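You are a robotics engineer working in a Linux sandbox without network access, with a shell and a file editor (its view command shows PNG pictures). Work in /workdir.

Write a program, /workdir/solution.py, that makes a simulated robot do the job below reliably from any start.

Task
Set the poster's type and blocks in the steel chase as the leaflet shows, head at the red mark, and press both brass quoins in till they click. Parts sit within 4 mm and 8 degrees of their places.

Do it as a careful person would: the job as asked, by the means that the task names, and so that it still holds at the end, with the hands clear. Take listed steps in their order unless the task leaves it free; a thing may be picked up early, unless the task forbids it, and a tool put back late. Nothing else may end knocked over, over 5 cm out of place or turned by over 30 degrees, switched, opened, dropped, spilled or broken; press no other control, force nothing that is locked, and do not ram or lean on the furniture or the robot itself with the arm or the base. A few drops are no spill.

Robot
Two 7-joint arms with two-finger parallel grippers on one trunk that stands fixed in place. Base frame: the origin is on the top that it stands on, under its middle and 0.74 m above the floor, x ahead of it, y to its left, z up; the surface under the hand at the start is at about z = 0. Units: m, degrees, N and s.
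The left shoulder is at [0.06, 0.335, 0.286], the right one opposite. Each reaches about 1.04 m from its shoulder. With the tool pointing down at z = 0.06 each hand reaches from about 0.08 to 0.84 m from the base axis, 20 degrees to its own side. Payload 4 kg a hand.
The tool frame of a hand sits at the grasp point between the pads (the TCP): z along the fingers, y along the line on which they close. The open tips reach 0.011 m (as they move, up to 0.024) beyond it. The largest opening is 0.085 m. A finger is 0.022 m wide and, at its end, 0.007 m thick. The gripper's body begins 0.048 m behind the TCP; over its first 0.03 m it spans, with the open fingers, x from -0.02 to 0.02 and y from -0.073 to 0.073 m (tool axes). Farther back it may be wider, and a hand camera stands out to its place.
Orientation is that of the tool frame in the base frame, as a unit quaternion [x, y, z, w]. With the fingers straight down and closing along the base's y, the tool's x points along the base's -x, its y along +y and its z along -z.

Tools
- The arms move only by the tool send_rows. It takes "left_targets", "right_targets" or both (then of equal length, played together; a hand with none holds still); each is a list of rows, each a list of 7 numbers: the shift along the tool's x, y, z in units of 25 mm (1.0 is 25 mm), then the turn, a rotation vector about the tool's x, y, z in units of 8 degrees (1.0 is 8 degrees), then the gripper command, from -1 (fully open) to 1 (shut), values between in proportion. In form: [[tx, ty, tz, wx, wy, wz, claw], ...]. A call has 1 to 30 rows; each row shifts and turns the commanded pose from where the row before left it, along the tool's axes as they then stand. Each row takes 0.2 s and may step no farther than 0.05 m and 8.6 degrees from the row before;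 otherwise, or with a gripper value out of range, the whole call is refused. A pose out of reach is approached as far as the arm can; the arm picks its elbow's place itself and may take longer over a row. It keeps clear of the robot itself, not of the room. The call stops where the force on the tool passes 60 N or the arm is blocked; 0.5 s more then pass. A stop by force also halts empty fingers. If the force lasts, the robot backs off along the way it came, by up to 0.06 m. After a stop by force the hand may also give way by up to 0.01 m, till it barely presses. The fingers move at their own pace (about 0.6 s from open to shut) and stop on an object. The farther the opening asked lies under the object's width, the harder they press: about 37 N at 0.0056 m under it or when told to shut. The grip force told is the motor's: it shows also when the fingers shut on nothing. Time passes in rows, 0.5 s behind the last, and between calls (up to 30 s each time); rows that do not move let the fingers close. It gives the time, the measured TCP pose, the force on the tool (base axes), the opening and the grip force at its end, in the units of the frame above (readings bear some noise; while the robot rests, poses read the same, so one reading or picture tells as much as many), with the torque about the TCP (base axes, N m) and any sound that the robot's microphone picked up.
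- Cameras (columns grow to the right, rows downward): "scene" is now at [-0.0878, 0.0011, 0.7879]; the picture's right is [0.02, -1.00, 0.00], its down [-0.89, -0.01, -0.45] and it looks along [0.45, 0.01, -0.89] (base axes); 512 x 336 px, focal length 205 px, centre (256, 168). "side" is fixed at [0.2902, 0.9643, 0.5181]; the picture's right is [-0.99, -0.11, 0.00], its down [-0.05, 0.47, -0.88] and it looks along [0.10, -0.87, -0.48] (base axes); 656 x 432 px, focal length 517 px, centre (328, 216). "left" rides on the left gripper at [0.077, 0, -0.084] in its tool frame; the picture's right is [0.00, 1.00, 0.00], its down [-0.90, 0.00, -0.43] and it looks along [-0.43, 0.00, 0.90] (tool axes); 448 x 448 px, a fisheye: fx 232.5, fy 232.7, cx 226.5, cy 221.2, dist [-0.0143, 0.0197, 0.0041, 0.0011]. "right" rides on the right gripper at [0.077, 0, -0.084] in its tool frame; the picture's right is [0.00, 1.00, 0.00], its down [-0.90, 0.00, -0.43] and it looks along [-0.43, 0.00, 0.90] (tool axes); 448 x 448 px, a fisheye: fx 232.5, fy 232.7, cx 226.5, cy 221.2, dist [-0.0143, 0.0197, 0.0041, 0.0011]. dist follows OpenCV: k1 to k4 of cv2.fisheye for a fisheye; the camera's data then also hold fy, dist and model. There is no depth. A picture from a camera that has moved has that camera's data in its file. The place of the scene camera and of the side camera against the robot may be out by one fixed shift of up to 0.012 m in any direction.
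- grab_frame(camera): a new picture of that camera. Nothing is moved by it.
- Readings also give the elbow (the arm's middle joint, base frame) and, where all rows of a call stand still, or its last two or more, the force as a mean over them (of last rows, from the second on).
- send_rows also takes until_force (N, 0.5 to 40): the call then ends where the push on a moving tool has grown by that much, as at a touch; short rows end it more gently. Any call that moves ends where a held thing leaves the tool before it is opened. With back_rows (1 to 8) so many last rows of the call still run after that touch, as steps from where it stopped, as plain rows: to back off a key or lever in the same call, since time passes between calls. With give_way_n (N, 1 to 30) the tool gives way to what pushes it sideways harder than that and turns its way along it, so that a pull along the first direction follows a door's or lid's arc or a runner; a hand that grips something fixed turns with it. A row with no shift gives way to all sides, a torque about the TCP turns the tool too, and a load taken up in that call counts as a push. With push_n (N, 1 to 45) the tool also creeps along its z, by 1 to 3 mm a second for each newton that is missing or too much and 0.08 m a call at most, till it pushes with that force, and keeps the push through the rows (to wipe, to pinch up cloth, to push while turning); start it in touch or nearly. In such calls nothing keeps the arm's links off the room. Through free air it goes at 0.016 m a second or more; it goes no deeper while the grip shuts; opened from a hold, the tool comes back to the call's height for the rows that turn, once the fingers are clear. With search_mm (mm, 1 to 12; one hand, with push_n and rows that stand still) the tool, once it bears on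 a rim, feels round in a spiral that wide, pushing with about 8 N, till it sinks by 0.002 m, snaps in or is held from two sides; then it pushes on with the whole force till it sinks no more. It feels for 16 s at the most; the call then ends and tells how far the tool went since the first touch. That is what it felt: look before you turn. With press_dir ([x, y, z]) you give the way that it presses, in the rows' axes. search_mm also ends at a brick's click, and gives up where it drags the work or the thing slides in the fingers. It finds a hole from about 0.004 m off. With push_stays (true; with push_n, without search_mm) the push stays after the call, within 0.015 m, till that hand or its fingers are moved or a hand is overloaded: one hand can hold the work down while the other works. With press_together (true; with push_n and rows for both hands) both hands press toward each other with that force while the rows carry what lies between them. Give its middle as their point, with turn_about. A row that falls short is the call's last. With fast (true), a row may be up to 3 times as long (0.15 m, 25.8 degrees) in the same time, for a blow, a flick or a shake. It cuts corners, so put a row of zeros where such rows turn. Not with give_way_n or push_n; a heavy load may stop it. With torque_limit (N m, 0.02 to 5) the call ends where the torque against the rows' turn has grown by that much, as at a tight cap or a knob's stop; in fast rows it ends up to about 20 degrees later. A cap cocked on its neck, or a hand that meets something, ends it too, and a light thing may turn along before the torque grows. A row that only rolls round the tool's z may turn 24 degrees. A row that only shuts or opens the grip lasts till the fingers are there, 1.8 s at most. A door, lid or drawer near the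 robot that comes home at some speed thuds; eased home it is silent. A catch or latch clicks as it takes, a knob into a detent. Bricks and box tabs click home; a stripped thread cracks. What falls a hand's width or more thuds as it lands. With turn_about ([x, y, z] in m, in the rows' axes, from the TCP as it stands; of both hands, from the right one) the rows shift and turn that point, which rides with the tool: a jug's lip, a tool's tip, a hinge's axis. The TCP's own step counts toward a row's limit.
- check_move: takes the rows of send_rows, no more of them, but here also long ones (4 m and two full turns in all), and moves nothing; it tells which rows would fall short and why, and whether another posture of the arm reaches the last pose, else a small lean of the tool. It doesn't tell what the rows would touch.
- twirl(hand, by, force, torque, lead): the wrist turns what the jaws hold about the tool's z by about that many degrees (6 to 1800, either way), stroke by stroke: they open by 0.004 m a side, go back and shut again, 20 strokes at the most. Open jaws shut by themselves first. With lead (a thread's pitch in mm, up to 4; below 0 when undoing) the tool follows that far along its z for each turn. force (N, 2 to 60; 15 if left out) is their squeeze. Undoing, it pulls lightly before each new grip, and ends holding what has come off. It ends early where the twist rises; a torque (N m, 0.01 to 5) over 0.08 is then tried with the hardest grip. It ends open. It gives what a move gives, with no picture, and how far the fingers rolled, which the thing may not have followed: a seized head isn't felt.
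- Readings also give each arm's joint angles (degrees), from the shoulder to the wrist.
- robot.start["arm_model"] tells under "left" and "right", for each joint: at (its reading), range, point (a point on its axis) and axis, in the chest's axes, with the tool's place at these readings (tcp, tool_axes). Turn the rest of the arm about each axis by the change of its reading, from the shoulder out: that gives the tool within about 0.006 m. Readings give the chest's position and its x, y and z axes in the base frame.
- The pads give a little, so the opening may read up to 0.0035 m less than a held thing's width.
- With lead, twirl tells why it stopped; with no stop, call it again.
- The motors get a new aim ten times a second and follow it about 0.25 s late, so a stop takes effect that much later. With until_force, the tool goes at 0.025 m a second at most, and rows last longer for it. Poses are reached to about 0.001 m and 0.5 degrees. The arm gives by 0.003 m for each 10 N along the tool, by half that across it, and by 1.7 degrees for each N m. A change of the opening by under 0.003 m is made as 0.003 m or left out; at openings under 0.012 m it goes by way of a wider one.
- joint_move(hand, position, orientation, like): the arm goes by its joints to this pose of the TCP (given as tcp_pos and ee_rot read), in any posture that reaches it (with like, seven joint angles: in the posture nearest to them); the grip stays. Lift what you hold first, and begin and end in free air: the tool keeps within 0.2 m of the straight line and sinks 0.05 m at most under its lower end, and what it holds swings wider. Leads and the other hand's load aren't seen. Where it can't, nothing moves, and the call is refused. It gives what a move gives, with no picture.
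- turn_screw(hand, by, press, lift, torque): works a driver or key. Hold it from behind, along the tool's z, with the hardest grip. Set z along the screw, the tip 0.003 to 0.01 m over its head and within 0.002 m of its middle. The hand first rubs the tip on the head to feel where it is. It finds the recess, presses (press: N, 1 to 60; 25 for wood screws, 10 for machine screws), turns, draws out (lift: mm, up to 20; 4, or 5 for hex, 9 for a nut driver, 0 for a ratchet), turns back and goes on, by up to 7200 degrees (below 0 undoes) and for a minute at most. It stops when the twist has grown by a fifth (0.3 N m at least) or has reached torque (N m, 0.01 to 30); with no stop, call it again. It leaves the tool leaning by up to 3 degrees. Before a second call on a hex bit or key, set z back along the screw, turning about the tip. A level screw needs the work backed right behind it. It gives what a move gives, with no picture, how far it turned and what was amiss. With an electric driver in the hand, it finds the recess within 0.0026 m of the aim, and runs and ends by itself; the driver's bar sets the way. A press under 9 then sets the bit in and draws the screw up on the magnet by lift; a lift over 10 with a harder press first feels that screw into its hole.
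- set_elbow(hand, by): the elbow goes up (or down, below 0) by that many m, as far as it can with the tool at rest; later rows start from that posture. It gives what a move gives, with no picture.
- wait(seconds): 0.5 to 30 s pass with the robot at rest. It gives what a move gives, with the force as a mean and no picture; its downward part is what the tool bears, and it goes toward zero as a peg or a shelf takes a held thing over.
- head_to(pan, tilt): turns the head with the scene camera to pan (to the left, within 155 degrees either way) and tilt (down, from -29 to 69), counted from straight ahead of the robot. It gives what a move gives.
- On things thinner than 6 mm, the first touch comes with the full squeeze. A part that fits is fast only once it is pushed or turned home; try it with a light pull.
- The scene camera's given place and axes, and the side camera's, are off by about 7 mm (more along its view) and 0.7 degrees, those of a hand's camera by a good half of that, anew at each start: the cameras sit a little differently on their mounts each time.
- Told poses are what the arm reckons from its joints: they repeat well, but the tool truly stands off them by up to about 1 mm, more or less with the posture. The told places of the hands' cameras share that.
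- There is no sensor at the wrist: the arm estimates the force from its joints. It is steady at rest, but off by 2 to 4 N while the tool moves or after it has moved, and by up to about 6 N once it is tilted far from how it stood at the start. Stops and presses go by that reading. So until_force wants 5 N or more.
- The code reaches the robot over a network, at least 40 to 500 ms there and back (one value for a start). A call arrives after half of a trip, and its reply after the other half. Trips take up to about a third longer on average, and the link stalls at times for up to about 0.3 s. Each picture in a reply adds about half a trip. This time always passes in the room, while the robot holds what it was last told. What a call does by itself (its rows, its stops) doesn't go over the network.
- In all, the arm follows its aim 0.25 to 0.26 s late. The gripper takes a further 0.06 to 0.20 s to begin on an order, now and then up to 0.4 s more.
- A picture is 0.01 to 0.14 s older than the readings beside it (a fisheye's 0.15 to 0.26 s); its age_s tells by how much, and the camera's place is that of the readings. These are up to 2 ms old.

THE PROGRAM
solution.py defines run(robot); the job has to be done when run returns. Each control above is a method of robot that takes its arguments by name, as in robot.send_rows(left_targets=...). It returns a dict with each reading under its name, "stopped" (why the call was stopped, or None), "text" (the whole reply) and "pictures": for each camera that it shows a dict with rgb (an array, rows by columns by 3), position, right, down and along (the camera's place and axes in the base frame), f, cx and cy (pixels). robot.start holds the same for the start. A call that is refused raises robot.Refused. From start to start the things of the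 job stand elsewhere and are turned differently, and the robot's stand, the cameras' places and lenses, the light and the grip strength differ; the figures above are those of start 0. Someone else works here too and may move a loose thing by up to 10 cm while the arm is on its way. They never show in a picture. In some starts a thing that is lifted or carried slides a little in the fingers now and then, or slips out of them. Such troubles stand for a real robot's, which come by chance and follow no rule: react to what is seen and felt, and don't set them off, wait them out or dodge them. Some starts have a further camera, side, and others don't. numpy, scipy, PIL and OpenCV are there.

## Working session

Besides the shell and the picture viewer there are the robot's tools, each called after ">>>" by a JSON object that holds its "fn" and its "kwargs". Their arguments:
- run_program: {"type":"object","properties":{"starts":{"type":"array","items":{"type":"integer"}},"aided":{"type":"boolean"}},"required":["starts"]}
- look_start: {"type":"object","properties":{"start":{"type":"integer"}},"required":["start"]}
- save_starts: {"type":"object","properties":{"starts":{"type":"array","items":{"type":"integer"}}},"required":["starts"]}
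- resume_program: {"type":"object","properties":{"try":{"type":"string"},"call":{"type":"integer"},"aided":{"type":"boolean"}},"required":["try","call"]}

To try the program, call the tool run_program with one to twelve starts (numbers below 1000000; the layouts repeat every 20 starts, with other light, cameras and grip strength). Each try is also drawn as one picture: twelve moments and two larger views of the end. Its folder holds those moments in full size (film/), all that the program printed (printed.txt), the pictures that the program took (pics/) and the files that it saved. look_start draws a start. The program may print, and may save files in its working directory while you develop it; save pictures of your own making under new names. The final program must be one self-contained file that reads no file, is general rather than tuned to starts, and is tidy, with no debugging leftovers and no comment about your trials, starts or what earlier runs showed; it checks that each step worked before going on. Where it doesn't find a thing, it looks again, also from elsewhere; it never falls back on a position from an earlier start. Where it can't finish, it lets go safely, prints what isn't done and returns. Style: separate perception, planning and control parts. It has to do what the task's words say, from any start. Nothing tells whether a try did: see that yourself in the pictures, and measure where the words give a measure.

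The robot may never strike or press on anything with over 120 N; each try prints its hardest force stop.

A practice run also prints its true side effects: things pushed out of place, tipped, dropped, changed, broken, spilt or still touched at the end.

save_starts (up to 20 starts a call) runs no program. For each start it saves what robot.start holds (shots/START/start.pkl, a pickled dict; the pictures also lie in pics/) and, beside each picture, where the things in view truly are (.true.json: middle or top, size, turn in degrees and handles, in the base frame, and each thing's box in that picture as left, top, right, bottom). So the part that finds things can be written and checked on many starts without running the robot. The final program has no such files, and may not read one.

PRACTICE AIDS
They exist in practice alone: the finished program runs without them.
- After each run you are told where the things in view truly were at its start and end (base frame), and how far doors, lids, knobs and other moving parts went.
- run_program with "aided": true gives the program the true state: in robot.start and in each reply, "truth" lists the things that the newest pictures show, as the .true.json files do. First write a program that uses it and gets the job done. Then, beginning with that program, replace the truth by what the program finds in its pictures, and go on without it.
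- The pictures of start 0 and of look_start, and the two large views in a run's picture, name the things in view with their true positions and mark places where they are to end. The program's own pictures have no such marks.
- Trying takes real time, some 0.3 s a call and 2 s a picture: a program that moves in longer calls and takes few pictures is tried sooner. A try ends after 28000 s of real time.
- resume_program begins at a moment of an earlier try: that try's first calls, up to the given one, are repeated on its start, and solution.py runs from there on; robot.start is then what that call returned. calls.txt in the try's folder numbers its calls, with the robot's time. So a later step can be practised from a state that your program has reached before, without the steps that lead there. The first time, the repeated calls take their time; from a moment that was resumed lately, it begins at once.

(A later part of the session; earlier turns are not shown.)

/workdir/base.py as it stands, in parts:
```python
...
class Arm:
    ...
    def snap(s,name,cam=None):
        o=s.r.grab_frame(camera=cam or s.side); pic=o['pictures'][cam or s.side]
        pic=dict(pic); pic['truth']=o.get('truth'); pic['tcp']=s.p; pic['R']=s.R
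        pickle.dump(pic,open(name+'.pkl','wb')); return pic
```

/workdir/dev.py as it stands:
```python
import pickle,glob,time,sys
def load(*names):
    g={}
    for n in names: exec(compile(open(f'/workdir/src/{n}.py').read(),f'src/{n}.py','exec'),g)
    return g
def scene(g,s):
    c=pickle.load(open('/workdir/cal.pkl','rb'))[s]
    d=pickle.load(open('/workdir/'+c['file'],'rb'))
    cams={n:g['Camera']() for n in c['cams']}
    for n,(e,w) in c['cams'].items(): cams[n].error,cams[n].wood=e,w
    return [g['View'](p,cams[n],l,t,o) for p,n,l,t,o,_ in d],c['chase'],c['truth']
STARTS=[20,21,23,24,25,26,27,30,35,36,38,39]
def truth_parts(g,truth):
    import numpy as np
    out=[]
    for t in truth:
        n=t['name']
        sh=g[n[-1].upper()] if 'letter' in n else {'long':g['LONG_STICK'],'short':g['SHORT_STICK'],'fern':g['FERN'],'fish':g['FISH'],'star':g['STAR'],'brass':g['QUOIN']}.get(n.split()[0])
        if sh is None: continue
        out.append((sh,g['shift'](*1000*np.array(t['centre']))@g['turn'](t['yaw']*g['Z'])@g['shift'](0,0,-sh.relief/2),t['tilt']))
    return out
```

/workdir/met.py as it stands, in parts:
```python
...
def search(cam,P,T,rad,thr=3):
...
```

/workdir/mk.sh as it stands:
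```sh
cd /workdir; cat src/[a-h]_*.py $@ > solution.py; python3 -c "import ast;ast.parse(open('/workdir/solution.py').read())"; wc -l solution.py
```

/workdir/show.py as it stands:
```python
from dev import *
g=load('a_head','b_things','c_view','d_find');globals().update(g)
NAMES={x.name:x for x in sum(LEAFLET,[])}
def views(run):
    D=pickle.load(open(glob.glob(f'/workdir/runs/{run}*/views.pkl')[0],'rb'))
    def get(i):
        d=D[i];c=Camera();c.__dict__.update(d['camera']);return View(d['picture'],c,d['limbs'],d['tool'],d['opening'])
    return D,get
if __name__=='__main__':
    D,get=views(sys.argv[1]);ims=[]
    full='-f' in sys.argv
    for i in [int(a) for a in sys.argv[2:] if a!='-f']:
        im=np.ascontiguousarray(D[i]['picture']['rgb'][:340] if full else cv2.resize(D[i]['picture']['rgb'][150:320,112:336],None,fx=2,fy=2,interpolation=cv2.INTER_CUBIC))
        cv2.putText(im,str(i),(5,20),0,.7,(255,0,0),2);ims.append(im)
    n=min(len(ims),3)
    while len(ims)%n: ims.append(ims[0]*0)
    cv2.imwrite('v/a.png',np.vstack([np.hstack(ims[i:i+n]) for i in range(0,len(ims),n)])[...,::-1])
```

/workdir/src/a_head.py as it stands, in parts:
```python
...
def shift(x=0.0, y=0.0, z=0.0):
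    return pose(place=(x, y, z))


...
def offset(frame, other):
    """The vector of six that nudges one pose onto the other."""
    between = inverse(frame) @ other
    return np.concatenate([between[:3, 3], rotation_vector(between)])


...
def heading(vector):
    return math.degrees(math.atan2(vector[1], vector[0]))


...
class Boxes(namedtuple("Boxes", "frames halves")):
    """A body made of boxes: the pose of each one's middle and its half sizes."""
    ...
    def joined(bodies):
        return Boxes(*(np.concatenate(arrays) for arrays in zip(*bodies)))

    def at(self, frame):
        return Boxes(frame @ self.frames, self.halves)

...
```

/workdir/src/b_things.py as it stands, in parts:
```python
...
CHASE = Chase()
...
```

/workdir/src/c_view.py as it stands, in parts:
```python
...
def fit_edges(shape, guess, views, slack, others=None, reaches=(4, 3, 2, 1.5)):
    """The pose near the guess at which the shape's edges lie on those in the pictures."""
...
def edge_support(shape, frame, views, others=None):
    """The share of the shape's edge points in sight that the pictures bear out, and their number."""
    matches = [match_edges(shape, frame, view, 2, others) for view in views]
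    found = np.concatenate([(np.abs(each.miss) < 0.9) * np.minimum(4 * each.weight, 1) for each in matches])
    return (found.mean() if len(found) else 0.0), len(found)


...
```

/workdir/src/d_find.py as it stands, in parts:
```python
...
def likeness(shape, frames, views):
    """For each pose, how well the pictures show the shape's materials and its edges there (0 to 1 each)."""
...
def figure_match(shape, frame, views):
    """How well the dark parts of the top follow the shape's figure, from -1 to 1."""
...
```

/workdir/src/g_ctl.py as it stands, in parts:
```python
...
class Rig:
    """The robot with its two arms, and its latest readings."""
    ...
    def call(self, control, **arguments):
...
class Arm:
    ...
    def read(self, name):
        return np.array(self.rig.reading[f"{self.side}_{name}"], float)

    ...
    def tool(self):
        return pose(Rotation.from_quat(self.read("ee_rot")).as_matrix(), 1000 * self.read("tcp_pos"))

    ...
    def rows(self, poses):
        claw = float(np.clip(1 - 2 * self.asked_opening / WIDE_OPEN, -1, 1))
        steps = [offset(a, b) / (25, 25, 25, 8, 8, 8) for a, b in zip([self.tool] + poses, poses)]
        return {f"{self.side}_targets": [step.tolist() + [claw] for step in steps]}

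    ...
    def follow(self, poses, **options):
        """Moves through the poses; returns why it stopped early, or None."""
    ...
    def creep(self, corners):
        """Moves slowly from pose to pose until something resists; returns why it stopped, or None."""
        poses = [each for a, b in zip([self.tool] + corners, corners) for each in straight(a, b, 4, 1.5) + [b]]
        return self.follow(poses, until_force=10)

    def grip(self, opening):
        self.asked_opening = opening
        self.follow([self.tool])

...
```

View /workdir/v/leafA.png

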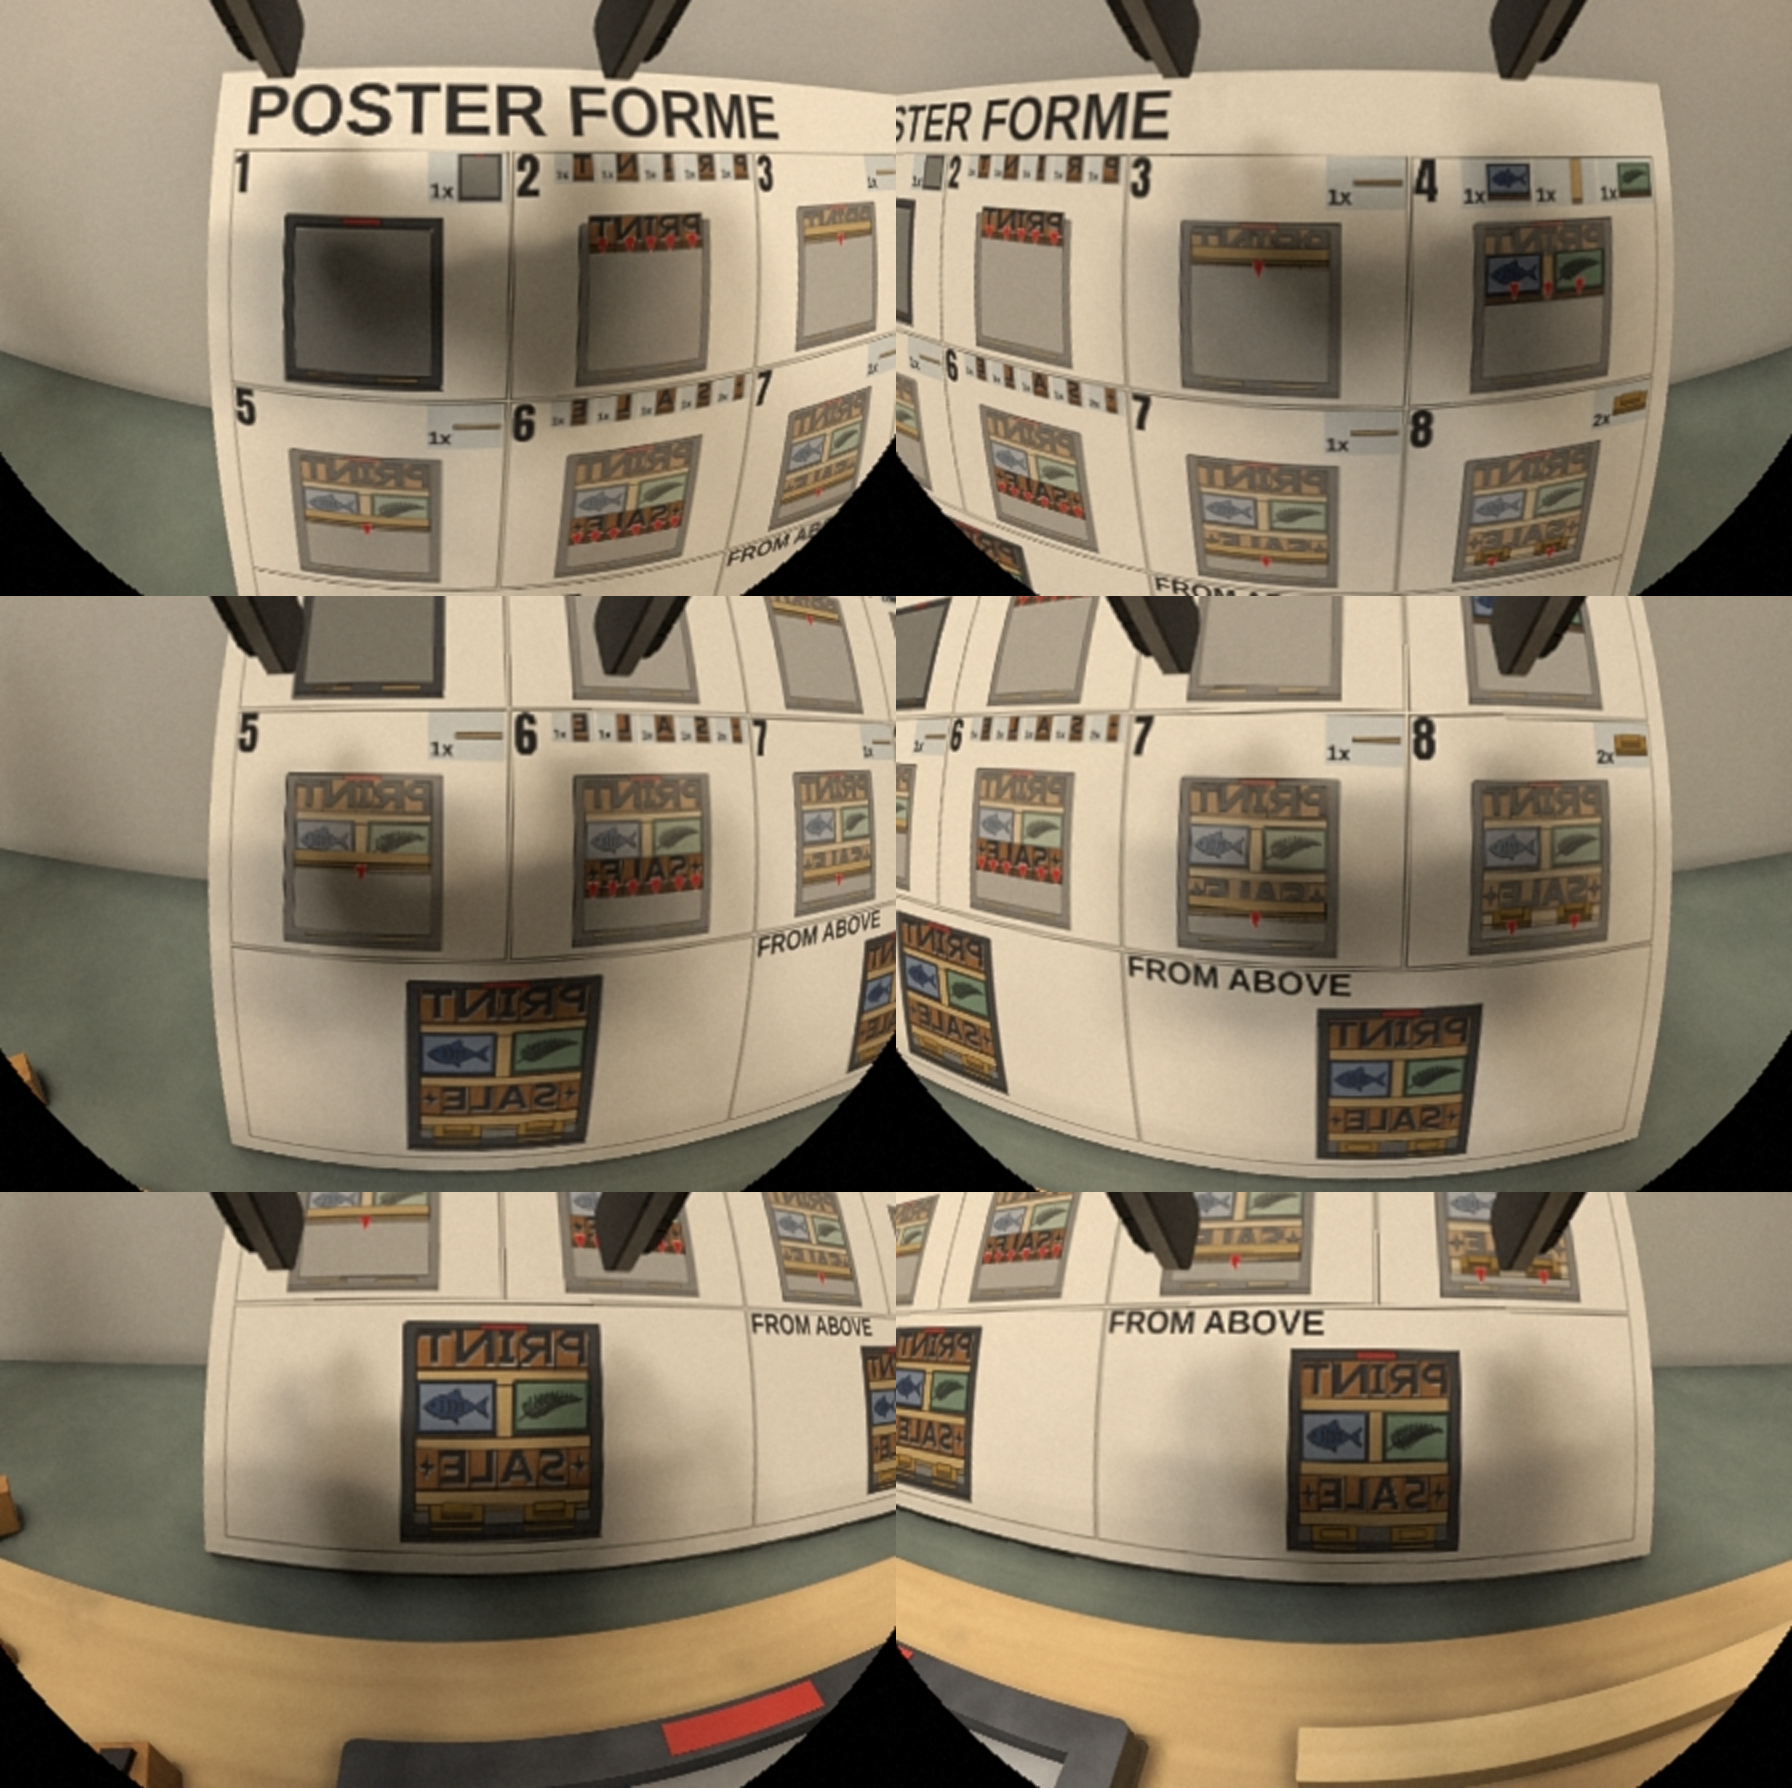

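```bash
cd /workdir; cat > src/t_press.py <<'E'


def run(robot):
    import pickle
    rig = Rig(robot); arm = rig.arms[1]; arm.asked_opening=0
    out=[]
    def note(tag):
        r=rig.reading
        print(tag, np.round(arm.tool[:3,3],1), np.round(arm.read('force'),1), round(arm.opening,1), [l[:150] for l in r['text'].split('\n') if not l.startswith(('left_','right_','chest','head pan','clock','right joints'))])
    top=arm.tool; note('start')
    top=shift(0,-1.5,0)@top
    for z in (8,12,14,16,17,18):
        arm.follow([shift(z=-z)@top]*2); note(f'down {z}')
    arm.follow([shift(z=-12)@top]*2); note('up')
    arm.follow([shift(z=-17)@top]*2); note('down')
    rig.call('send_rows', **arm.rows([arm.tool]*5), push_n=20); note('push')
    rig.call('send_rows', **arm.rows([arm.tool]*5), push_n=25, search_mm=6); note('search')
    arm.follow([shift(z=-12)@top]*2); note('up')
    arm.follow([shift(z=-12)@top]*2); note('up')
    arm.follow([shift(z=-8)@top]*2); note('up')
E
sh mk.sh src/t_press.py; sed -n 314,350p runs/008_start20/log.txt | cut -c1-200
```

```text
1674 solution.py
893   chase [371.1, 80.5, 9.8] -89.68
893   recheck v 106 quoin (0.93, [1.1, -0.3, -1.0, 0.6, 1.6, 0.6])
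893 PICK # 657 quoin right cost 11.3 at [285.0, 124.0, 16.0] lean 0.0 roll -8.0 goal False
896   creep [0.0, -0.0, -0.3] F [-0.0, -0.0, 2.0]
898   width -0.6 err [0.9, -0.8, -1.5, 0.4, -0.1, -0.4]
899   inhand v 107 0.78 [-0.6, 0.1, 0.9, 0.0, 0.8, -0.0]
899   chase [369.9, 79.7, 9.8] -88.92
902   # 665 send_rows stopped in row 4 (right hand): the force on the tool changed by as much as was asked; the commanded pose now lies on the row's line, as far along as the tool got {}
902   creep [-0.5, 0.1, -15.6] F [0.0, 0.0, 1.0]
902 SETBACK # 665 the part caught on the way in
912   chase [369.5, 77.8, 9.9] -89.04
912 find 1 of 1 [('quoin', 0.91, [282.0, 121.0, 23.0], 0.4)]
919   chase [369.5, 78.1, 9.9] -88.96
919   recheck v 111 quoin (0.67, [0.0, -0.3, -0.0, -7.8, -1.3, -0.2])
919 PICK # 679 quoin right cost 36.8 at [282.0, 121.0, 23.0] lean 1.0 roll -72.0 goal [428.0, -94.0, 14.0]
923   creep [-0.1, -0.0, 0.3] F [0.0, 0.0, 0.0]
924   width 0.8 err [-0.5, 0.2, 0.3, -0.4, 0.0, 0.1]
929   inhand v 112 0.66 [0.3, -0.1, -0.9, 2.4, 0.2, 0.4]
931   creep [0.1, 0.0, -0.2] F [-1.0, 0.0, 2.0]
938   recheck v 113 quoin (0.9, [0.5, 1.7, -0.4, 5.7, 0.5, 0.5])
938 PICK # 692 quoin right cost 4.7 at [429.0, -96.0, 13.0] lean 6.0 roll -0.0 goal False
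941   creep [-0.2, -0.0, 0.6] F [0.0, 0.0, -0.0]
942   width -0.6 err [0.8, -0.8, -0.9, 0.1, 0.1, -0.5]
945   inhand v 114 0.78 [0.4, -0.1, -0.4, 0.0, 0.3, 0.0]
945   chase [369.5, 80.1, 9.9] -88.89
948   creep [-0.7, 0.7, 0.0] F [0.0, 0.0, 0.0]
953   chase [369.1, 80.6, 9.9] -88.88
953   recheck v 115 quoin (0.9, [-0.3, 1.3, -1.7, 2.5, 0.3, -0.1])
958   recheck v 116 quoin (0.96, [0.2, -0.2, 1.0, 1.0, -0.0, 0.2])
958 PICK # 708 quoin right cost 57.8 at [486.0, -293.0, 14.0] lean 0.0 roll -16.0 goal [399.0, -181.0, 15.0]
961   creep [-0.3, 0.0, 0.2] F [-0.0, 1.0, -0.0]
963   width 0.4 err [-0.2, -0.1, -0.3, 0.1, 0.4, -0.4]
966   inhand v 117 0.96 [0.1, -0.4, 0.2, 0.3, -0.3, 0.2]
969   creep [0.4, 0.2, -0.6] F [-0.0, -1.0, -0.0]
978   recheck v 118 quoin (0.84, [-0.1, -0.4, -1.0, -1.1, 0.4, 0.2])
978 PICK # 721 quoin right cost 32.2 at [399.0, -180.0, 14.0] lean 45.0 roll 26.0 goal [457.0, -123.0, 14.0]
981   creep [1.1, -0.2, 0.3] F [0.0, -0.0, 1.0]
```

>>> {"fn": "resume_program", "kwargs": {"try": "008_start20", "call": 648}}

```text
start 20: the program ran to its end; ended at 915 s after 13 calls; force stops 0; side effects: forme quoin1 is still touched; picture: runs/010_start20/film.png
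truly, at the start (base frame, m): steel chase middle [0.37, 0.08, 0.014], turned -90.0 degrees; wood letter p middle [0.37, 0.305, 0.018], turned -84.0 degrees; wood letter r middle [0.132, 0.257, 0.012], turned -167.0 degrees; wood letter i middle [0.315, 0.372, 0.018], turned -41.0 degrees; wood letter n middle [0.465, 0.305, 0.018], turned -97.0 degrees; wood letter t middle [0.491, 0.504, 0.018], turned 44.0 degrees; long spacing stick middle [0.48, -0.13, 0.013], turned -89.0 degrees; fern picture block middle [0.216, -0.088, 0.017], turned -164.0 degrees; short spacing stick middle [0.318, -0.326, 0.013], turned -160.0 degrees; fish picture block middle [0.235, -0.192, 0.018], turned 113.0 degrees; long spacing stick middle [0.422, -0.13, 0.013], turned -92.0 degrees; star ornament middle [0.43, 0.365, 0.018], turned -36.0 degrees; wood letter s middle [0.241, 0.234, 0.018], turned -164.0 degrees; wood letter a middle [0.443, 0.224, 0.018], turned 111.0 degrees; wood letter l middle [0.37, 0.23, 0.018], turned -93.0 degrees; wood letter e middle [0.37, 0.38, 0.018], turned -99.0 degrees
truly, at the end (base frame, m): steel chase middle [0.374, 0.08, 0.019], turned -90.0 degrees; wood letter p middle [0.452, 0.017, 0.023], turned -90.0 degrees; wood letter r middle [0.452, 0.051, 0.023], turned -90.0 degrees; wood letter i middle [0.452, 0.078, 0.023], turned -90.0 degrees; wood letter n middle [0.453, 0.107, 0.023], turned -90.0 degrees; wood letter t middle [0.453, 0.143, 0.023], turned -90.0 degrees; long spacing stick middle [0.303, 0.08, 0.026], turned -90.0 degrees; fern picture block middle [0.391, 0.036, 0.026], turned -90.0 degrees; short spacing stick middle [0.391, 0.08, 0.021], turned 90.0 degrees; fish picture block middle [0.392, 0.124, 0.026],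 turned -90.0 degrees; long spacing stick middle [0.357, 0.08, 0.023], turned -90.0 degrees; star ornament middle [0.331, 0.15, 0.029], turned -90.0 degrees; wood letter s middle [0.331, 0.037, 0.029], turned -90.0 degrees; wood letter a middle [0.331, 0.069, 0.029], turned -90.0 degrees; wood letter l middle [0.331, 0.1, 0.029], turned -90.0 degrees; wood letter e middle [0.331, 0.126, 0.029], turned -90.0 degrees
start [282.2 125.3  67.7] [-0.4 -0.3 -0.7] 10.0 []
down 8 [283.2 123.6  60.3] [-0.6  0.  -0.7] 10.0 []
down 12 [281.6 124.   55.7] [-0.3 -0.7 -1.7] 10.0 []
down 14 [282.7 124.3  53.6] [-0.5 -0.2 -1.2] 10.0 []
down 16 [281.5 123.5  52. ] [-0.7 -0.1 -0.9] 10.0 []
down 17 [282.2 123.7  51.3] [-1.9 -1.1  1.3] 10.0 []
down 18 [282.2 123.7  51.1] [-2.  -1.7  3.9] 10.0 []
up [281.9 123.5  53. ] [-1.2 -0.2 -1.5] 10.0 []
down [282.2 123.7  51.4] [-2.5 -0.6 -0.4] 10.0 []
push [281.7 123.4  49.7] [-5.5 -7.3 19.2] 10.0 ['heard: snap']
search [276.3 123.1  49.7] [0.  0.5 8.2] 10.0 ['the right tool went since the first touch: [-0.0054, -0.0005, -0.0002]']
up [276.5 123.2  49.7] [-5.5  0.1 -1.7] 10.0 []
up [283.6 120.7  49.7] [ -3.2   0.3 -11.4] 10.0 []
up [285.9 122.8  59.4] [  1.5  -2.3 -18. ] 10.4 []
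```

```bash
cd /workdir; cat > src/t_press.py <<'E'


def run(robot):
    import pickle
    rig = Rig(robot); arm = rig.arms[1]; arm.asked_opening=0
    out=[]
    def note(tag):
        r=rig.reading
        print(tag, np.round(arm.tool[:3,3],1), np.round(arm.read('force'),1), {k:r[k] for k in r if k not in robot.start and 'mean' not in k})
    top=arm.tool; note('start')
    top=shift(0,-1.5,0)@top
    arm.follow([shift(z=-8)@top,shift(z=-12)@top])
    for y in (4,3,2,1.3,0.6,0,-1,-2,-3,-4,-5,-6):
        arm.follow([shift(0,y,-11)@top]*3+[shift(0,y,-14)@top,shift(0,y,-16)@top]+[shift(0,y,-18.3)@top]*3); note(f'y {y}')
    for y in (-5,-4,-3,-2,-1,0):
        arm.follow([shift(0,y,-18.5)@top]*3); note(f'slide {y}')
    rig.call('send_rows', **arm.rows([arm.tool]*5), push_n=8); note('push')
    rig.call('send_rows', **arm.rows([arm.tool]*5), push_n=12); note('push')
    rig.call('send_rows', **arm.rows([arm.tool]*5), push_n=16); note('push')
    rig.call('send_rows', **arm.rows([arm.tool]*5), push_n=25); note('push')
    arm.follow([arm.tool]); note('stay')
    arm.grip(15); note('open')
    arm.follow([shift(z=-10)@top]*2); note('up')
E
sh mk.sh src/t_press.py
```

```text
1677 solution.py
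```

>>> {"fn": "resume_program", "kwargs": {"try": "008_start20", "call": 648}}

```text
start 20: the program ran to its end; ended at 930 s after 26 calls; force stops 0; side effects: forme quoin1 is still touched; picture: runs/011_start20/film.png
truly, at the start (base frame, m): steel chase middle [0.37, 0.08, 0.014], turned -90.0 degrees; wood letter p middle [0.37, 0.305, 0.018], turned -84.0 degrees; wood letter r middle [0.132, 0.257, 0.012], turned -167.0 degrees; wood letter i middle [0.315, 0.372, 0.018], turned -41.0 degrees; wood letter n middle [0.465, 0.305, 0.018], turned -97.0 degrees; wood letter t middle [0.491, 0.504, 0.018], turned 44.0 degrees; long spacing stick middle [0.48, -0.13, 0.013], turned -89.0 degrees; fern picture block middle [0.216, -0.088, 0.017], turned -164.0 degrees; short spacing stick middle [0.318, -0.326, 0.013], turned -160.0 degrees; fish picture block middle [0.235, -0.192, 0.018], turned 113.0 degrees; long spacing stick middle [0.422, -0.13, 0.013], turned -92.0 degrees; star ornament middle [0.43, 0.365, 0.018], turned -36.0 degrees; wood letter s middle [0.241, 0.234, 0.018], turned -164.0 degrees; wood letter a middle [0.443, 0.224, 0.018], turned 111.0 degrees; wood letter l middle [0.37, 0.23, 0.018], turned -93.0 degrees; wood letter e middle [0.37, 0.38, 0.018], turned -99.0 degrees
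truly, at the end (base frame, m): steel chase middle [0.374, 0.08, 0.014], turned -91.0 degrees; wood letter p middle [0.451, 0.017, 0.022], turned -91.0 degrees; wood letter r middle [0.452, 0.051, 0.022], turned -91.0 degrees; wood letter i middle [0.452, 0.078, 0.022], turned -91.0 degrees; wood letter n middle [0.452, 0.107, 0.022], turned -91.0 degrees; wood letter t middle [0.452, 0.143, 0.022], turned -91.0 degrees; long spacing stick middle [0.303, 0.081, 0.017], turned -91.0 degrees; fern picture block middle [0.39, 0.036, 0.022], turned -91.0 degrees; short spacing stick middle [0.391, 0.081, 0.017], turned 89.0 degrees; fish picture block middle [0.391, 0.124, 0.022], turned -91.0 degrees; long spacing stick middle [0.357, 0.081, 0.017], turned -91.0 degrees; star ornament middle [0.33, 0.15, 0.022], turned -91.0 degrees; wood letter s middle [0.329, 0.038, 0.022], turned -91.0 degrees; wood letter a middle [0.33, 0.07, 0.022], turned -91.0 degrees; wood letter l middle [0.33, 0.101, 0.022], turned -91.0 degrees; wood letter e middle [0.33, 0.127, 0.022], turned -91.0 degrees
start [282.2 125.3  67.7] [-0.4 -0.3 -0.7] {}
y 4 [281.9 128.4  50.1] [-0.1  0.3 -0.1] {}
y 3 [282.4 126.3  49.9] [-1.4  0.5  1.7] {}
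y 2 [282. 124.  50.] [-0.7 -6.1  0.3] {'heard': 'snap'}
y 1.3 [282.  124.3  50.1] [-1.6 -7.   1.5] {}
y 0.6 [282.2 124.5  50.1] [-1.8 -7.4  3.2] {}
y 0 [282.2 124.5  50.1] [-2.4 -6.4  2.9] {}
y -1 [282.1 123.8  50.1] [-3.3 -4.4  4.8] {}
y -2 [282.1 123.7  50.1] [-2.8  0.   6.6] {}
y -3 [281.5 120.9  50. ] [-3.5 -1.2  7.3] {}
y -4 [281.6 120.8  50. ] [-4.   1.5  8.3] {}
y -5 [281.8 119.3  50. ] [-3.2  2.   8.1] {}
y -6 [281.8 119.   50. ] [-3.9  3.9  8.9] {}
slide -5 [281.9 119.1  50. ] [-4.5  3.2 10.4] {}
slide -4 [282.  119.1  50. ] [-6.3  1.8 13.1] {}
slide -3 [282.  119.2  49.9] [-5.7 -1.2 14. ] {}
slide -2 [282.1 119.4  49.9] [-6.9 -5.2 16.6] {}
slide -1 [282.2 119.7  49.7] [ -8.5 -11.5  21.2] {}
slide 0 [284.9 123.6  49.7] [ -4.9 -11.1  20.4] {}
push [284.9 123.7  49.8] [-3.8 -7.5  7.5] {}
push [285.  123.9  49.7] [-4.3 -8.6 11.3] {}
push [285.1 124.   49.7] [-3.8 -9.7 16.7] {}
push [285.1 124.1  49.7] [ -4.8 -12.2  24.2] {}
stay [285.  124.3  49.7] [ -4.7 -12.1  24.1] {}
open [285.1 124.4  49.9] [ 0.1 -0.2  0.2] {}
up [284.8 125.3  49.2] [ 1.5 -4.3  9.7] {}
```

```bash
cd /workdir; cat > src/t_press.py <<'E'


def run(robot):
    import pickle
    rig = Rig(robot); arm = rig.arms[1]; arm.asked_opening=0
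    out=[]
    def note(tag):
        r=rig.reading
        print(tag, np.round(arm.tool[:3,3],1), np.round(arm.read('force'),1), {k:r[k] for k in r if k not in robot.start and 'mean' not in k})
    def rel(x,y,z,n=1,**k):
        arm.rig.call('send_rows',**arm.rows([shift(x,y,z)@arm.tool]*n),**k)
    top=arm.tool; note('start')
    rel(0,0,30); note('up30')
    for i in range(6): rel(0.4,0,0); note('x.4')
    for i in range(4):
        rel(0,20,0); rel(10,0,0); rel(-10,-20,0); note('loop')
    top=shift(0,-1.5,0)@top
    arm.follow([top]*2); note('top')
    arm.creep([shift(z=-16.5)@top]); note('creep')
    for f in (6,9,12,15,18,22):
        rel(0,0,0,3,push_n=f); note(f'push {f}')
    rel(0,0,8); note('up 8')
    arm.grip(15); note('open')
    rel(0,0,10); note('up 10')
    rel(0,0,10); note('up 10')
    rel(0,0,0); note('up 0')
E
sh mk.sh src/t_press.py
```

```text
1680 solution.py
```

>>> {"fn": "resume_program", "kwargs": {"try": "008_start20", "call": 648}}

```text
start 20: the program ran to its end; ended at 916 s after 32 calls; force stops 0; side effects: none; picture: runs/012_start20/film.png
truly, at the start (base frame, m): steel chase middle [0.37, 0.08, 0.014], turned -90.0 degrees; wood letter p middle [0.37, 0.305, 0.018], turned -84.0 degrees; wood letter r middle [0.132, 0.257, 0.012], turned -167.0 degrees; wood letter i middle [0.315, 0.372, 0.018], turned -41.0 degrees; wood letter n middle [0.465, 0.305, 0.018], turned -97.0 degrees; wood letter t middle [0.491, 0.504, 0.018], turned 44.0 degrees; long spacing stick middle [0.48, -0.13, 0.013], turned -89.0 degrees; fern picture block middle [0.216, -0.088, 0.017], turned -164.0 degrees; short spacing stick middle [0.318, -0.326, 0.013], turned -160.0 degrees; fish picture block middle [0.235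, -0.192, 0.018], turned 113.0 degrees; long spacing stick middle [0.422, -0.13, 0.013], turned -92.0 degrees; star ornament middle [0.43, 0.365, 0.018], turned -36.0 degrees; wood letter s middle [0.241, 0.234, 0.018], turned -164.0 degrees; wood letter a middle [0.443, 0.224, 0.018], turned 111.0 degrees; wood letter l middle [0.37, 0.23, 0.018], turned -93.0 degrees; wood letter e middle [0.37, 0.38, 0.018], turned -99.0 degrees
truly, at the end (base frame, m): steel chase middle [0.371, 0.08, 0.014], turned -90.0 degrees; wood letter p middle [0.449, 0.018, 0.022], turned -90.0 degrees; wood letter r middle [0.449, 0.052, 0.022], turned -90.0 degrees; wood letter i middle [0.449, 0.079, 0.022], turned -90.0 degrees; wood letter n middle [0.449, 0.108, 0.022], turned -90.0 degrees; wood letter t middle [0.449, 0.144, 0.022], turned -90.0 degrees; long spacing stick middle [0.3, 0.08, 0.017], turned -90.0 degrees; fern picture block middle [0.388, 0.037, 0.022], turned -90.0 degrees; short spacing stick middle [0.388, 0.081, 0.017], turned 90.0 degrees; fish picture block middle [0.388, 0.125, 0.022], turned -90.0 degrees; long spacing stick middle [0.354, 0.081, 0.017], turned -90.0 degrees; star ornament middle [0.327, 0.15, 0.022], turned -90.0 degrees; wood letter s middle [0.327, 0.038, 0.022], turned -90.0 degrees; wood letter a middle [0.327, 0.07, 0.022], turned -90.0 degrees; wood letter l middle [0.327, 0.101, 0.022], turned -90.0 degrees; wood letter e middle [0.327, 0.126, 0.022], turned -90.0 degrees
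start [282.2 125.3  67.7] [-0.4 -0.3 -0.7] {}
up30 [283.3 125.2  98.5] [-0.2  0.1 -1.2] {}
x.4 [283.1 125.4  98. ] [-0.4  0.2 -0.8] {}
x.4 [283.2 125.4  98.1] [-0.4  0.2 -0.9] {}
x.4 [284.  125.6  97.9] [-0.7  0.  -1.1] {}
x.4 [283.9 125.6  97.9] [-0.8  0.  -1. ] {}
x.4 [285.  126.1  98.9] [-1.4  0.  -0.7] {}
x.4 [284.9 126.   98.6] [-1.4  0.  -0.7] {}
loop [285.4 126.   98.3] [ 0.4  0.7 -1.2] {}
loop [285.4 125.6  98.1] [-0.2  0.2 -0.7] {}
loop [285.2 125.3  97.5] [ 0.4  0.6 -1.7] {}
loop [285.4 125.2  97.9] [0.5 0.  0.1] {}
top [282.4 124.1  67.3] [-0.7  0.3 -1.6] {}
creep [281.8 124.1  51.4] [-0.1  1.2 -1.4] {}
push 6 [281.7 124.   50.9] [-1.2 -1.1  6.9] {}
push 9 [281.8 124.   50.9] [-1.4 -1.6  8.8] {}
push 12 [281.9 124.2  50.7] [-1.9 -2.6 12.6] {}
push 15 [281.9 124.3  50.6] [-2.2 -3.1 14.4] {}
push 18 [281.8 123.2  50. ] [-3.1 -5.7 17.4] {'heard': 'snap'}
push 22 [281.9 123.3  50. ] [-3.5 -6.3 21.1] {}
up 8 [281.9 123.3  50. ] [-1.3 -1.2  6.6] {}
open [281.9 123.4  50. ] [-0.3  1.8  0. ] {}
up 10 [282.4 123.5  56.1] [ 0.   1.2 -0.3] {}
up 10 [282.1 123.4  66.7] [ 0.1 -0.3 -0.5] {}
up 0 [281.9 123.5  66.3] [ 0.1 -0.3 -0.5] {}
```

```bash
cd /workdir
cat > t6.py <<'E'
from show import *
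D,get=views(sys.argv[1])
for i,d in enumerate(D):
    if d['chase'] is None or d['tool'] is None or not d['truth']: continue
    t=[x for x in d['truth'] if 'chase' in x['name']]
    if not t or np.linalg.norm((d['tool']-d['chase'])[:2,3])>130: continue
    t=t[0];v=get(i);ch=d['chase']
    others=Boxes.joined([CHASE.bulk.at(ch)]+[NAMES[n].bulk.at(f) for n,f in d['parts']])
    fits=[fit_edges(CHASE, ch@shift(x,y), [v], (2, 2, 0.02, 0.002, 0.002, 1), others, r) for x,y,r in ((0,0,(7,4,2,1.5)),(0,0,(3,2,1.5)))]
    print(i,round(d['opening']),np.round(1000*np.array(t['centre'][:2]),1),t['yaw'],*[(np.round(f[:2,3],1).tolist(),round(heading(f[:3,0]),2),round(float(edge_support(CHASE,f,[v],others)[0]),2),edge_support(CHASE,f,[v],others)[1]) for f in fits])
E
python3 t6.py 008 | awk 'NR%2==0 || NR>44' | head -60
```

```text
21 85 [370.  80.] -90.0 ([370.3, 79.8], -90.07, 0.94, 526) ([370.3, 79.8], -90.07, 0.94, 525)
24 85 [370.  80.] -90.0 ([370.6, 79.7], -90.09, 0.94, 521) ([370.6, 79.7], -90.09, 0.94, 521)
27 85 [370.  80.] -90.0 ([370.3, 79.8], -90.13, 0.95, 512) ([370.3, 79.8], -90.13, 0.95, 512)
29 85 [370.  80.] -90.0 ([370.3, 79.5], -90.13, 0.91, 543) ([370.3, 79.5], -90.13, 0.92, 543)
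31 85 [370.  80.] -90.0 ([370.4, 79.7], -90.13, 0.95, 501) ([370.4, 79.7], -90.13, 0.95, 501)
33 85 [370.  80.] -90.0 ([370.4, 79.3], -90.08, 0.93, 574) ([370.4, 79.3], -90.08, 0.94, 572)
38 40 [370.  80.] -90.0 ([370.4, 79.5], -90.13, 0.89, 399) ([370.4, 79.5], -90.13, 0.89, 399)
41 40 [370.  80.] -90.0 ([370.5, 79.1], -90.14, 0.93, 289) ([370.5, 79.1], -90.14, 0.93, 289)
44 14 [370.  80.] -90.0 ([370.3, 79.3], -90.17, 0.87, 447) ([370.3, 79.3], -90.17, 0.87, 447)
47 85 [370.  80.] -90.0 ([370.6, 79.9], -90.13, 0.99, 611) ([370.6, 79.9], -90.13, 0.99, 611)
49 85 [370.  80.] -90.0 ([370.6, 79.6], -90.12, 1.0, 564) ([370.6, 79.6], -90.12, 1.0, 563)
51 54 [370.  80.] -90.0 ([370.3, 79.6], -90.09, 0.89, 563) ([370.3, 79.6], -90.09, 0.89, 563)
53 85 [370.  80.] -90.0 ([370.3, 79.6], -90.12, 1.0, 563) ([370.3, 79.6], -90.12, 1.0, 563)
57 85 [370.  80.] -90.0 ([370.3, 79.8], -90.13, 0.96, 575) ([370.3, 79.8], -90.13, 0.96, 575)
59 54 [370.  80.] -90.0 ([370.0, 79.3], -90.04, 0.99, 394) ([370.0, 79.3], -90.04, 0.99, 394)
61 85 [370.  80.] -90.0 ([370.1, 79.6], -90.13, 0.99, 434) ([370.1, 79.6], -90.13, 0.99, 434)
63 85 [370.  80.] -90.0 ([370.4, 79.7], -90.16, 0.97, 433) ([370.4, 79.7], -90.16, 0.97, 433)
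66 54 [370.  80.] -90.0 ([370.6, 79.2], -90.17, 0.93, 303) ([370.6, 79.2], -90.16, 0.93, 303)
69 14 [370.  80.] -90.0 ([370.3, 79.8], -90.07, 0.8, 368) ([370.3, 79.8], -90.08, 0.8, 380)
72 40 [370.  80.] -90.0 ([370.4, 79.3], -90.13, 0.86, 409) ([370.4, 79.3], -90.13, 0.86, 409)
74 85 [370.  80.] -90.0 ([370.6, 79.2], -90.23, 1.0, 427) ([370.6, 79.2], -90.23, 1.0, 427)
77 85 [370.  80.] -90.0 ([370.4, 79.4], -90.15, 0.99, 450) ([370.4, 79.4], -90.14, 0.99, 448)
79 40 [370.  80.] -90.0 ([370.4, 79.6], -90.08, 1.0, 352) ([370.4, 79.6], -90.08, 1.0, 350)
80 85 [370.  80.] -90.0 ([370.4, 79.5], -90.12, 1.0, 451) ([370.4, 79.5], -90.13, 1.0, 451)
82 40 [370.  80.] -90.0 ([370.8, 79.1], -90.55, 0.94, 340) ([370.8, 79.1], -90.55, 0.94, 340)
83 85 [370.  80.] -90.0 ([370.5, 79.4], -90.13, 0.97, 420) ([370.5, 79.4], -90.13, 0.98, 420)
85 40 [370.  80.] -90.0 ([370.5, 80.5], -89.97, 0.78, 382) ([370.5, 80.6], -89.96, 0.78, 382)
86 85 [370.  80.] -90.0 ([370.0, 80.1], -89.95, 0.86, 480) ([370.0, 80.1], -89.95, 0.85, 480)
87 85 [370.  80.] -90.0 ([370.5, 80.3], -89.89, 0.85, 522) ([370.5, 80.3], -89.88, 0.85, 523)
89 85 [370.  80.] -90.0 ([370.7, 80.3], -89.93, 0.78, 481) ([370.7, 80.3], -89.92, 0.78, 481)
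90 85 [370.  80.] -90.0 ([370.1, 80.2], -89.88, 0.83, 435) ([370.1, 80.2], -89.89, 0.83, 435)
91 85 [370.  80.] -90.0 ([370.1, 80.2], -89.95, 0.85, 474) ([370.1, 80.2], -89.95, 0.85, 474)
92 85 [371.  80.] -90.0 ([370.4, 80.1], -89.95, 0.85, 490) ([370.4, 80.1], -89.95, 0.84, 490)
94 40 [371.  80.] -90.0 ([370.6, 79.2], -90.0, 0.94, 229) ([370.6, 79.2], -90.0, 0.94, 229)
95 85 [371.  80.] -90.0 ([370.6, 79.2], -90.18, 0.97, 355) ([370.6, 79.2], -90.18, 0.97, 358)
97 14 [371.  80.] -90.0 ([370.8, 79.0], -90.15, 0.84, 263) ([370.8, 79.0], -90.16, 0.83, 263)
98 85 [371.  80.] -90.0 ([370.6, 79.7], -90.15, 0.88, 395) ([370.6, 79.7], -90.14, 0.88, 395)
104 10 [371.  80.] -90.0 ([371.0, 82.6], -89.93, 0.71, 229) ([371.0, 80.6], -89.95, 0.88, 206)
105 85 [371.  80.] -90.0 ([371.0, 82.7], -89.87, 0.77, 321) ([371.0, 82.7], -89.87, 0.77, 321)
106 19 [371.  80.] -90.0 ([371.1, 80.5], -89.68, 0.78, 300) ([371.1, 82.3], -89.81, 0.67, 327)
107 10 [369.  78.] -89.0 ([369.9, 79.7], -88.92, 0.84, 166) ([369.9, 79.7], -88.92, 0.84, 166)
108 85 [369.  78.] -89.0 ([369.3, 77.9], -88.97, 0.91, 413) ([369.2, 77.9], -88.97, 0.9, 413)
109 85 [369.  78.] -89.0 ([369.0, 78.3], -88.97, 0.93, 441) ([369.0, 78.3], -88.97, 0.94, 441)
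111 62 [369.  78.] -89.0 ([369.5, 78.1], -88.96, 0.96, 253) ([369.5, 78.1], -88.96, 0.96, 253)
114 10 [369.  78.] -89.0 ([369.4, 80.1], -88.89, 0.8, 184) ([369.4, 78.0], -88.92, 0.98, 152)
115 85 [369.  78.] -89.0 ([369.1, 80.6], -88.88, 0.78, 311) ([369.1, 80.6], -88.88, 0.78, 311)
121 10 [369.  78.] -89.0 ([369.5, 80.2], -88.91, 0.74, 209) ([369.5, 80.2], -88.9, 0.74, 209)
122 85 [369.  78.] -89.0 ([369.1, 78.2], -89.06, 0.88, 439) ([369.1, 78.2], -89.06, 0.88, 439)
123 85 [369.  78.] -89.0 ([369.4, 78.1], -89.03, 0.87, 449) ([369.4, 78.1], -89.03, 0.87, 446)
125 62 [369.  78.] -89.0 ([369.1, 78.4], -88.86, 0.81, 284) ([369.1, 78.4], -88.87, 0.81, 284)
```

```bash
cd /workdir; cat > t7.py <<'E'
from show import *
import re
run=sys.argv[1]
D,get=views(run)
L=open(glob.glob(f'runs/{run}*/log.txt')[0]).read().split('\n')
def true_frame(i,sh,near):
    c=[(f,tl) for s,f,tl in truth_parts(g,D[i]['truth']) if s is sh]
    return min(c,key=lambda x:np.linalg.norm(x[0][:3,3]-near)) if c else (None,None)
name=None
for l in L:
    m=re.search(r'PICK # \d+ (.*) (left|right)',l)
    if m: name=m.group(1)
    m=re.search(r'inhand v (\d+)',l)
    if m:
        i=int(m.group(1));v=get(i);sh=NAMES[name]
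        f,tl=true_frame(i,sh,v.tool[:3,3])
        if f is None or np.linalg.norm((f-v.tool)[:3,3])>50: continue
        fr=fit_edges(sh,f,[v],(1.5,.5,1.5,.3,3,.3))
        print(i,name,'tilt',tl,np.round(offset(f,fr),1),'sup',np.round(edge_support(sh,fr,[v]),2),'lik',np.round(likeness(sh,fr[None],[v])[:,0],2),'fig',sh.figure and round(figure_match(sh,fr,[v]),2),l.split('inhand')[1][5:])
E
python3 t7.py 008; python3 - <<'E'
import sys; sys.path.insert(0,'/workdir')
from show import *
D,get=views('008');print(D[36]['truth'][:2])
E
```

```text
20 letter T tilt 0 [ 0.1  0.8 -0.9 -0.  -0.4 -0. ] sup [  0.91 144.  ] lik [0.8 0.7] fig 0.8  0.86 [0.3, 0.5, 0.6, -0.0, -0.5, -0.0]
23 letter N tilt 0 [-0.2  1.  -1.3 -0.1 -0.8 -0.1] sup [  0.94 192.  ] lik [0.74 0.73] fig 0.51  0.71 [0.7, 0.3, -0.2, -0.1, -0.4, -0.1]
26 letter I tilt 0 [ 0.4  0.3 -0.2  0.   0.1 -0. ] sup [  0.93 114.  ] lik [0.82 0.76] fig 0.64  0.81 [0.1, 0.5, 1.1, 0.0, 0.3, 0.0]
36 letter R tilt 0 [ 0.2 -0.5 -0.7  0.1 -0.4  0. ] sup [  0.8 114. ] lik [0.86 0.57] fig 0.17  0.1 [-0.1, 0.1, -0.1, -0.4, -0.1, -0.0]
38 letter R tilt 0 [ 0.1 -0.1 -1.3  0.1  0.3 -0. ] sup [  0.85 179.  ] lik [0.79 0.74] fig 0.58  0.74 [1.0, 0.2, 0.9, 0.1, -0.0, -0.0]
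41 letter P tilt 2 [ 0.8  0.1 -1.2  0.1 -2.5  0.1] sup [  0.93 156.  ] lik [0.78 0.77] fig 0.72  0.82 [-0.2, 0.5, -0.0, 0.0, -1.0, 0.0]
51 fish block tilt 0 [-0.2  0.3 -1.7 -0.1  0.4 -0.2] sup [  0.96 205.  ] lik [0.3  0.73] fig 0.8  0.53 [0.1, 0.5, -0.8, -0.1, 0.3, 0.1]
59 short stick tilt 0 [ 0.8  0.  -2.2 -0.1  1.4  0.1] sup [ 0.95 94.  ] lik [0.88 0.86] fig ()  0.91 [-0.4, -0.0, -0.5, 0.2, -2.0, 0.2]
66 fern block tilt 5 [-0.1  0.6 -1.4 -0.2 -5.2 -0.3] sup [  0.99 208.  ] lik [0.43 0.73] fig 0.6  0.58 [0.5, 0.3, -3.7, -0.1, -0.2, -0.1]
69 long stick tilt 4 [-0.5  0.  -0.1  0.  -2.9 -0.4] sup [  0.97 122.  ] lik [0.9  0.58] fig ()  0.93 [-0.5, 0.1, 1.6, -0.0, -0.8, -0.1]
72 star ornament tilt 0 [-0.6  0.4 -1.9 -0.1 -1.3 -0. ] sup [  0.94 118.  ] lik [0.84 0.81] fig 0.42  0.72 [-0.0, 0.4, -0.3, -0.1, -1.2, -0.1]
76 letter E tilt 1 [-0.4  0.2 -1.5  0.1 -0.9  0. ] sup [  0.83 145.  ] lik [0.68 0.69] fig 0.59  0.67 [-0.1, 0.3, 0.9, 0.0, -0.5, -0.0]
79 letter L tilt 0 [ 0.3  0.4 -0.9 -0.  -0.3 -0.1] sup [  0.87 123.  ] lik [0.82 0.57] fig 0.57  0.74 [-0.2, 0.2, -0.2, -0.0, -0.2, -0.0]
82 letter A tilt 0 [ 0.1  0.4 -0.5 -0.1 -0.5 -0.2] sup [  0.93 169.  ] lik [0.77 0.73] fig 0.5  0.72 [-0.1, 0.5, -0.3, 0.0, -0.6, 0.0]
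85 letter S tilt 1 [ 0.5  0.   0.5 -0.1 -0.4  0.1] sup [  0.94 153.  ] lik [0.85 0.78] fig 0.73  0.86 [0.7, 0.3, 0.0, -0.1, -0.5, 0.0]
97 long stick tilt 2 [ 0.7  0.7 -0.1 -0.  -0.9  0.2] sup [  0.98 134.  ] lik [0.87 0.62] fig ()  0.92 [0.7, 0.5, -1.0, -0.0, 2.2, 0.0]
[{'name': 'steel chase', 'centre': [0.37, 0.08, 0.014], 'size': [0.185, 0.221, 0.016], 'yaw': -90.0, 'tilt': 0, 'foot_top_z': [0.006, 0.022]}, {'name': 'wood letter p', 'centre': [0.37, 0.305, 0.018], 'size': [0.032, 0.04, 0.023], 'yaw': -84.0, 'tilt': 0, 'foot_top_z': [0.006, 0.029]}]
```

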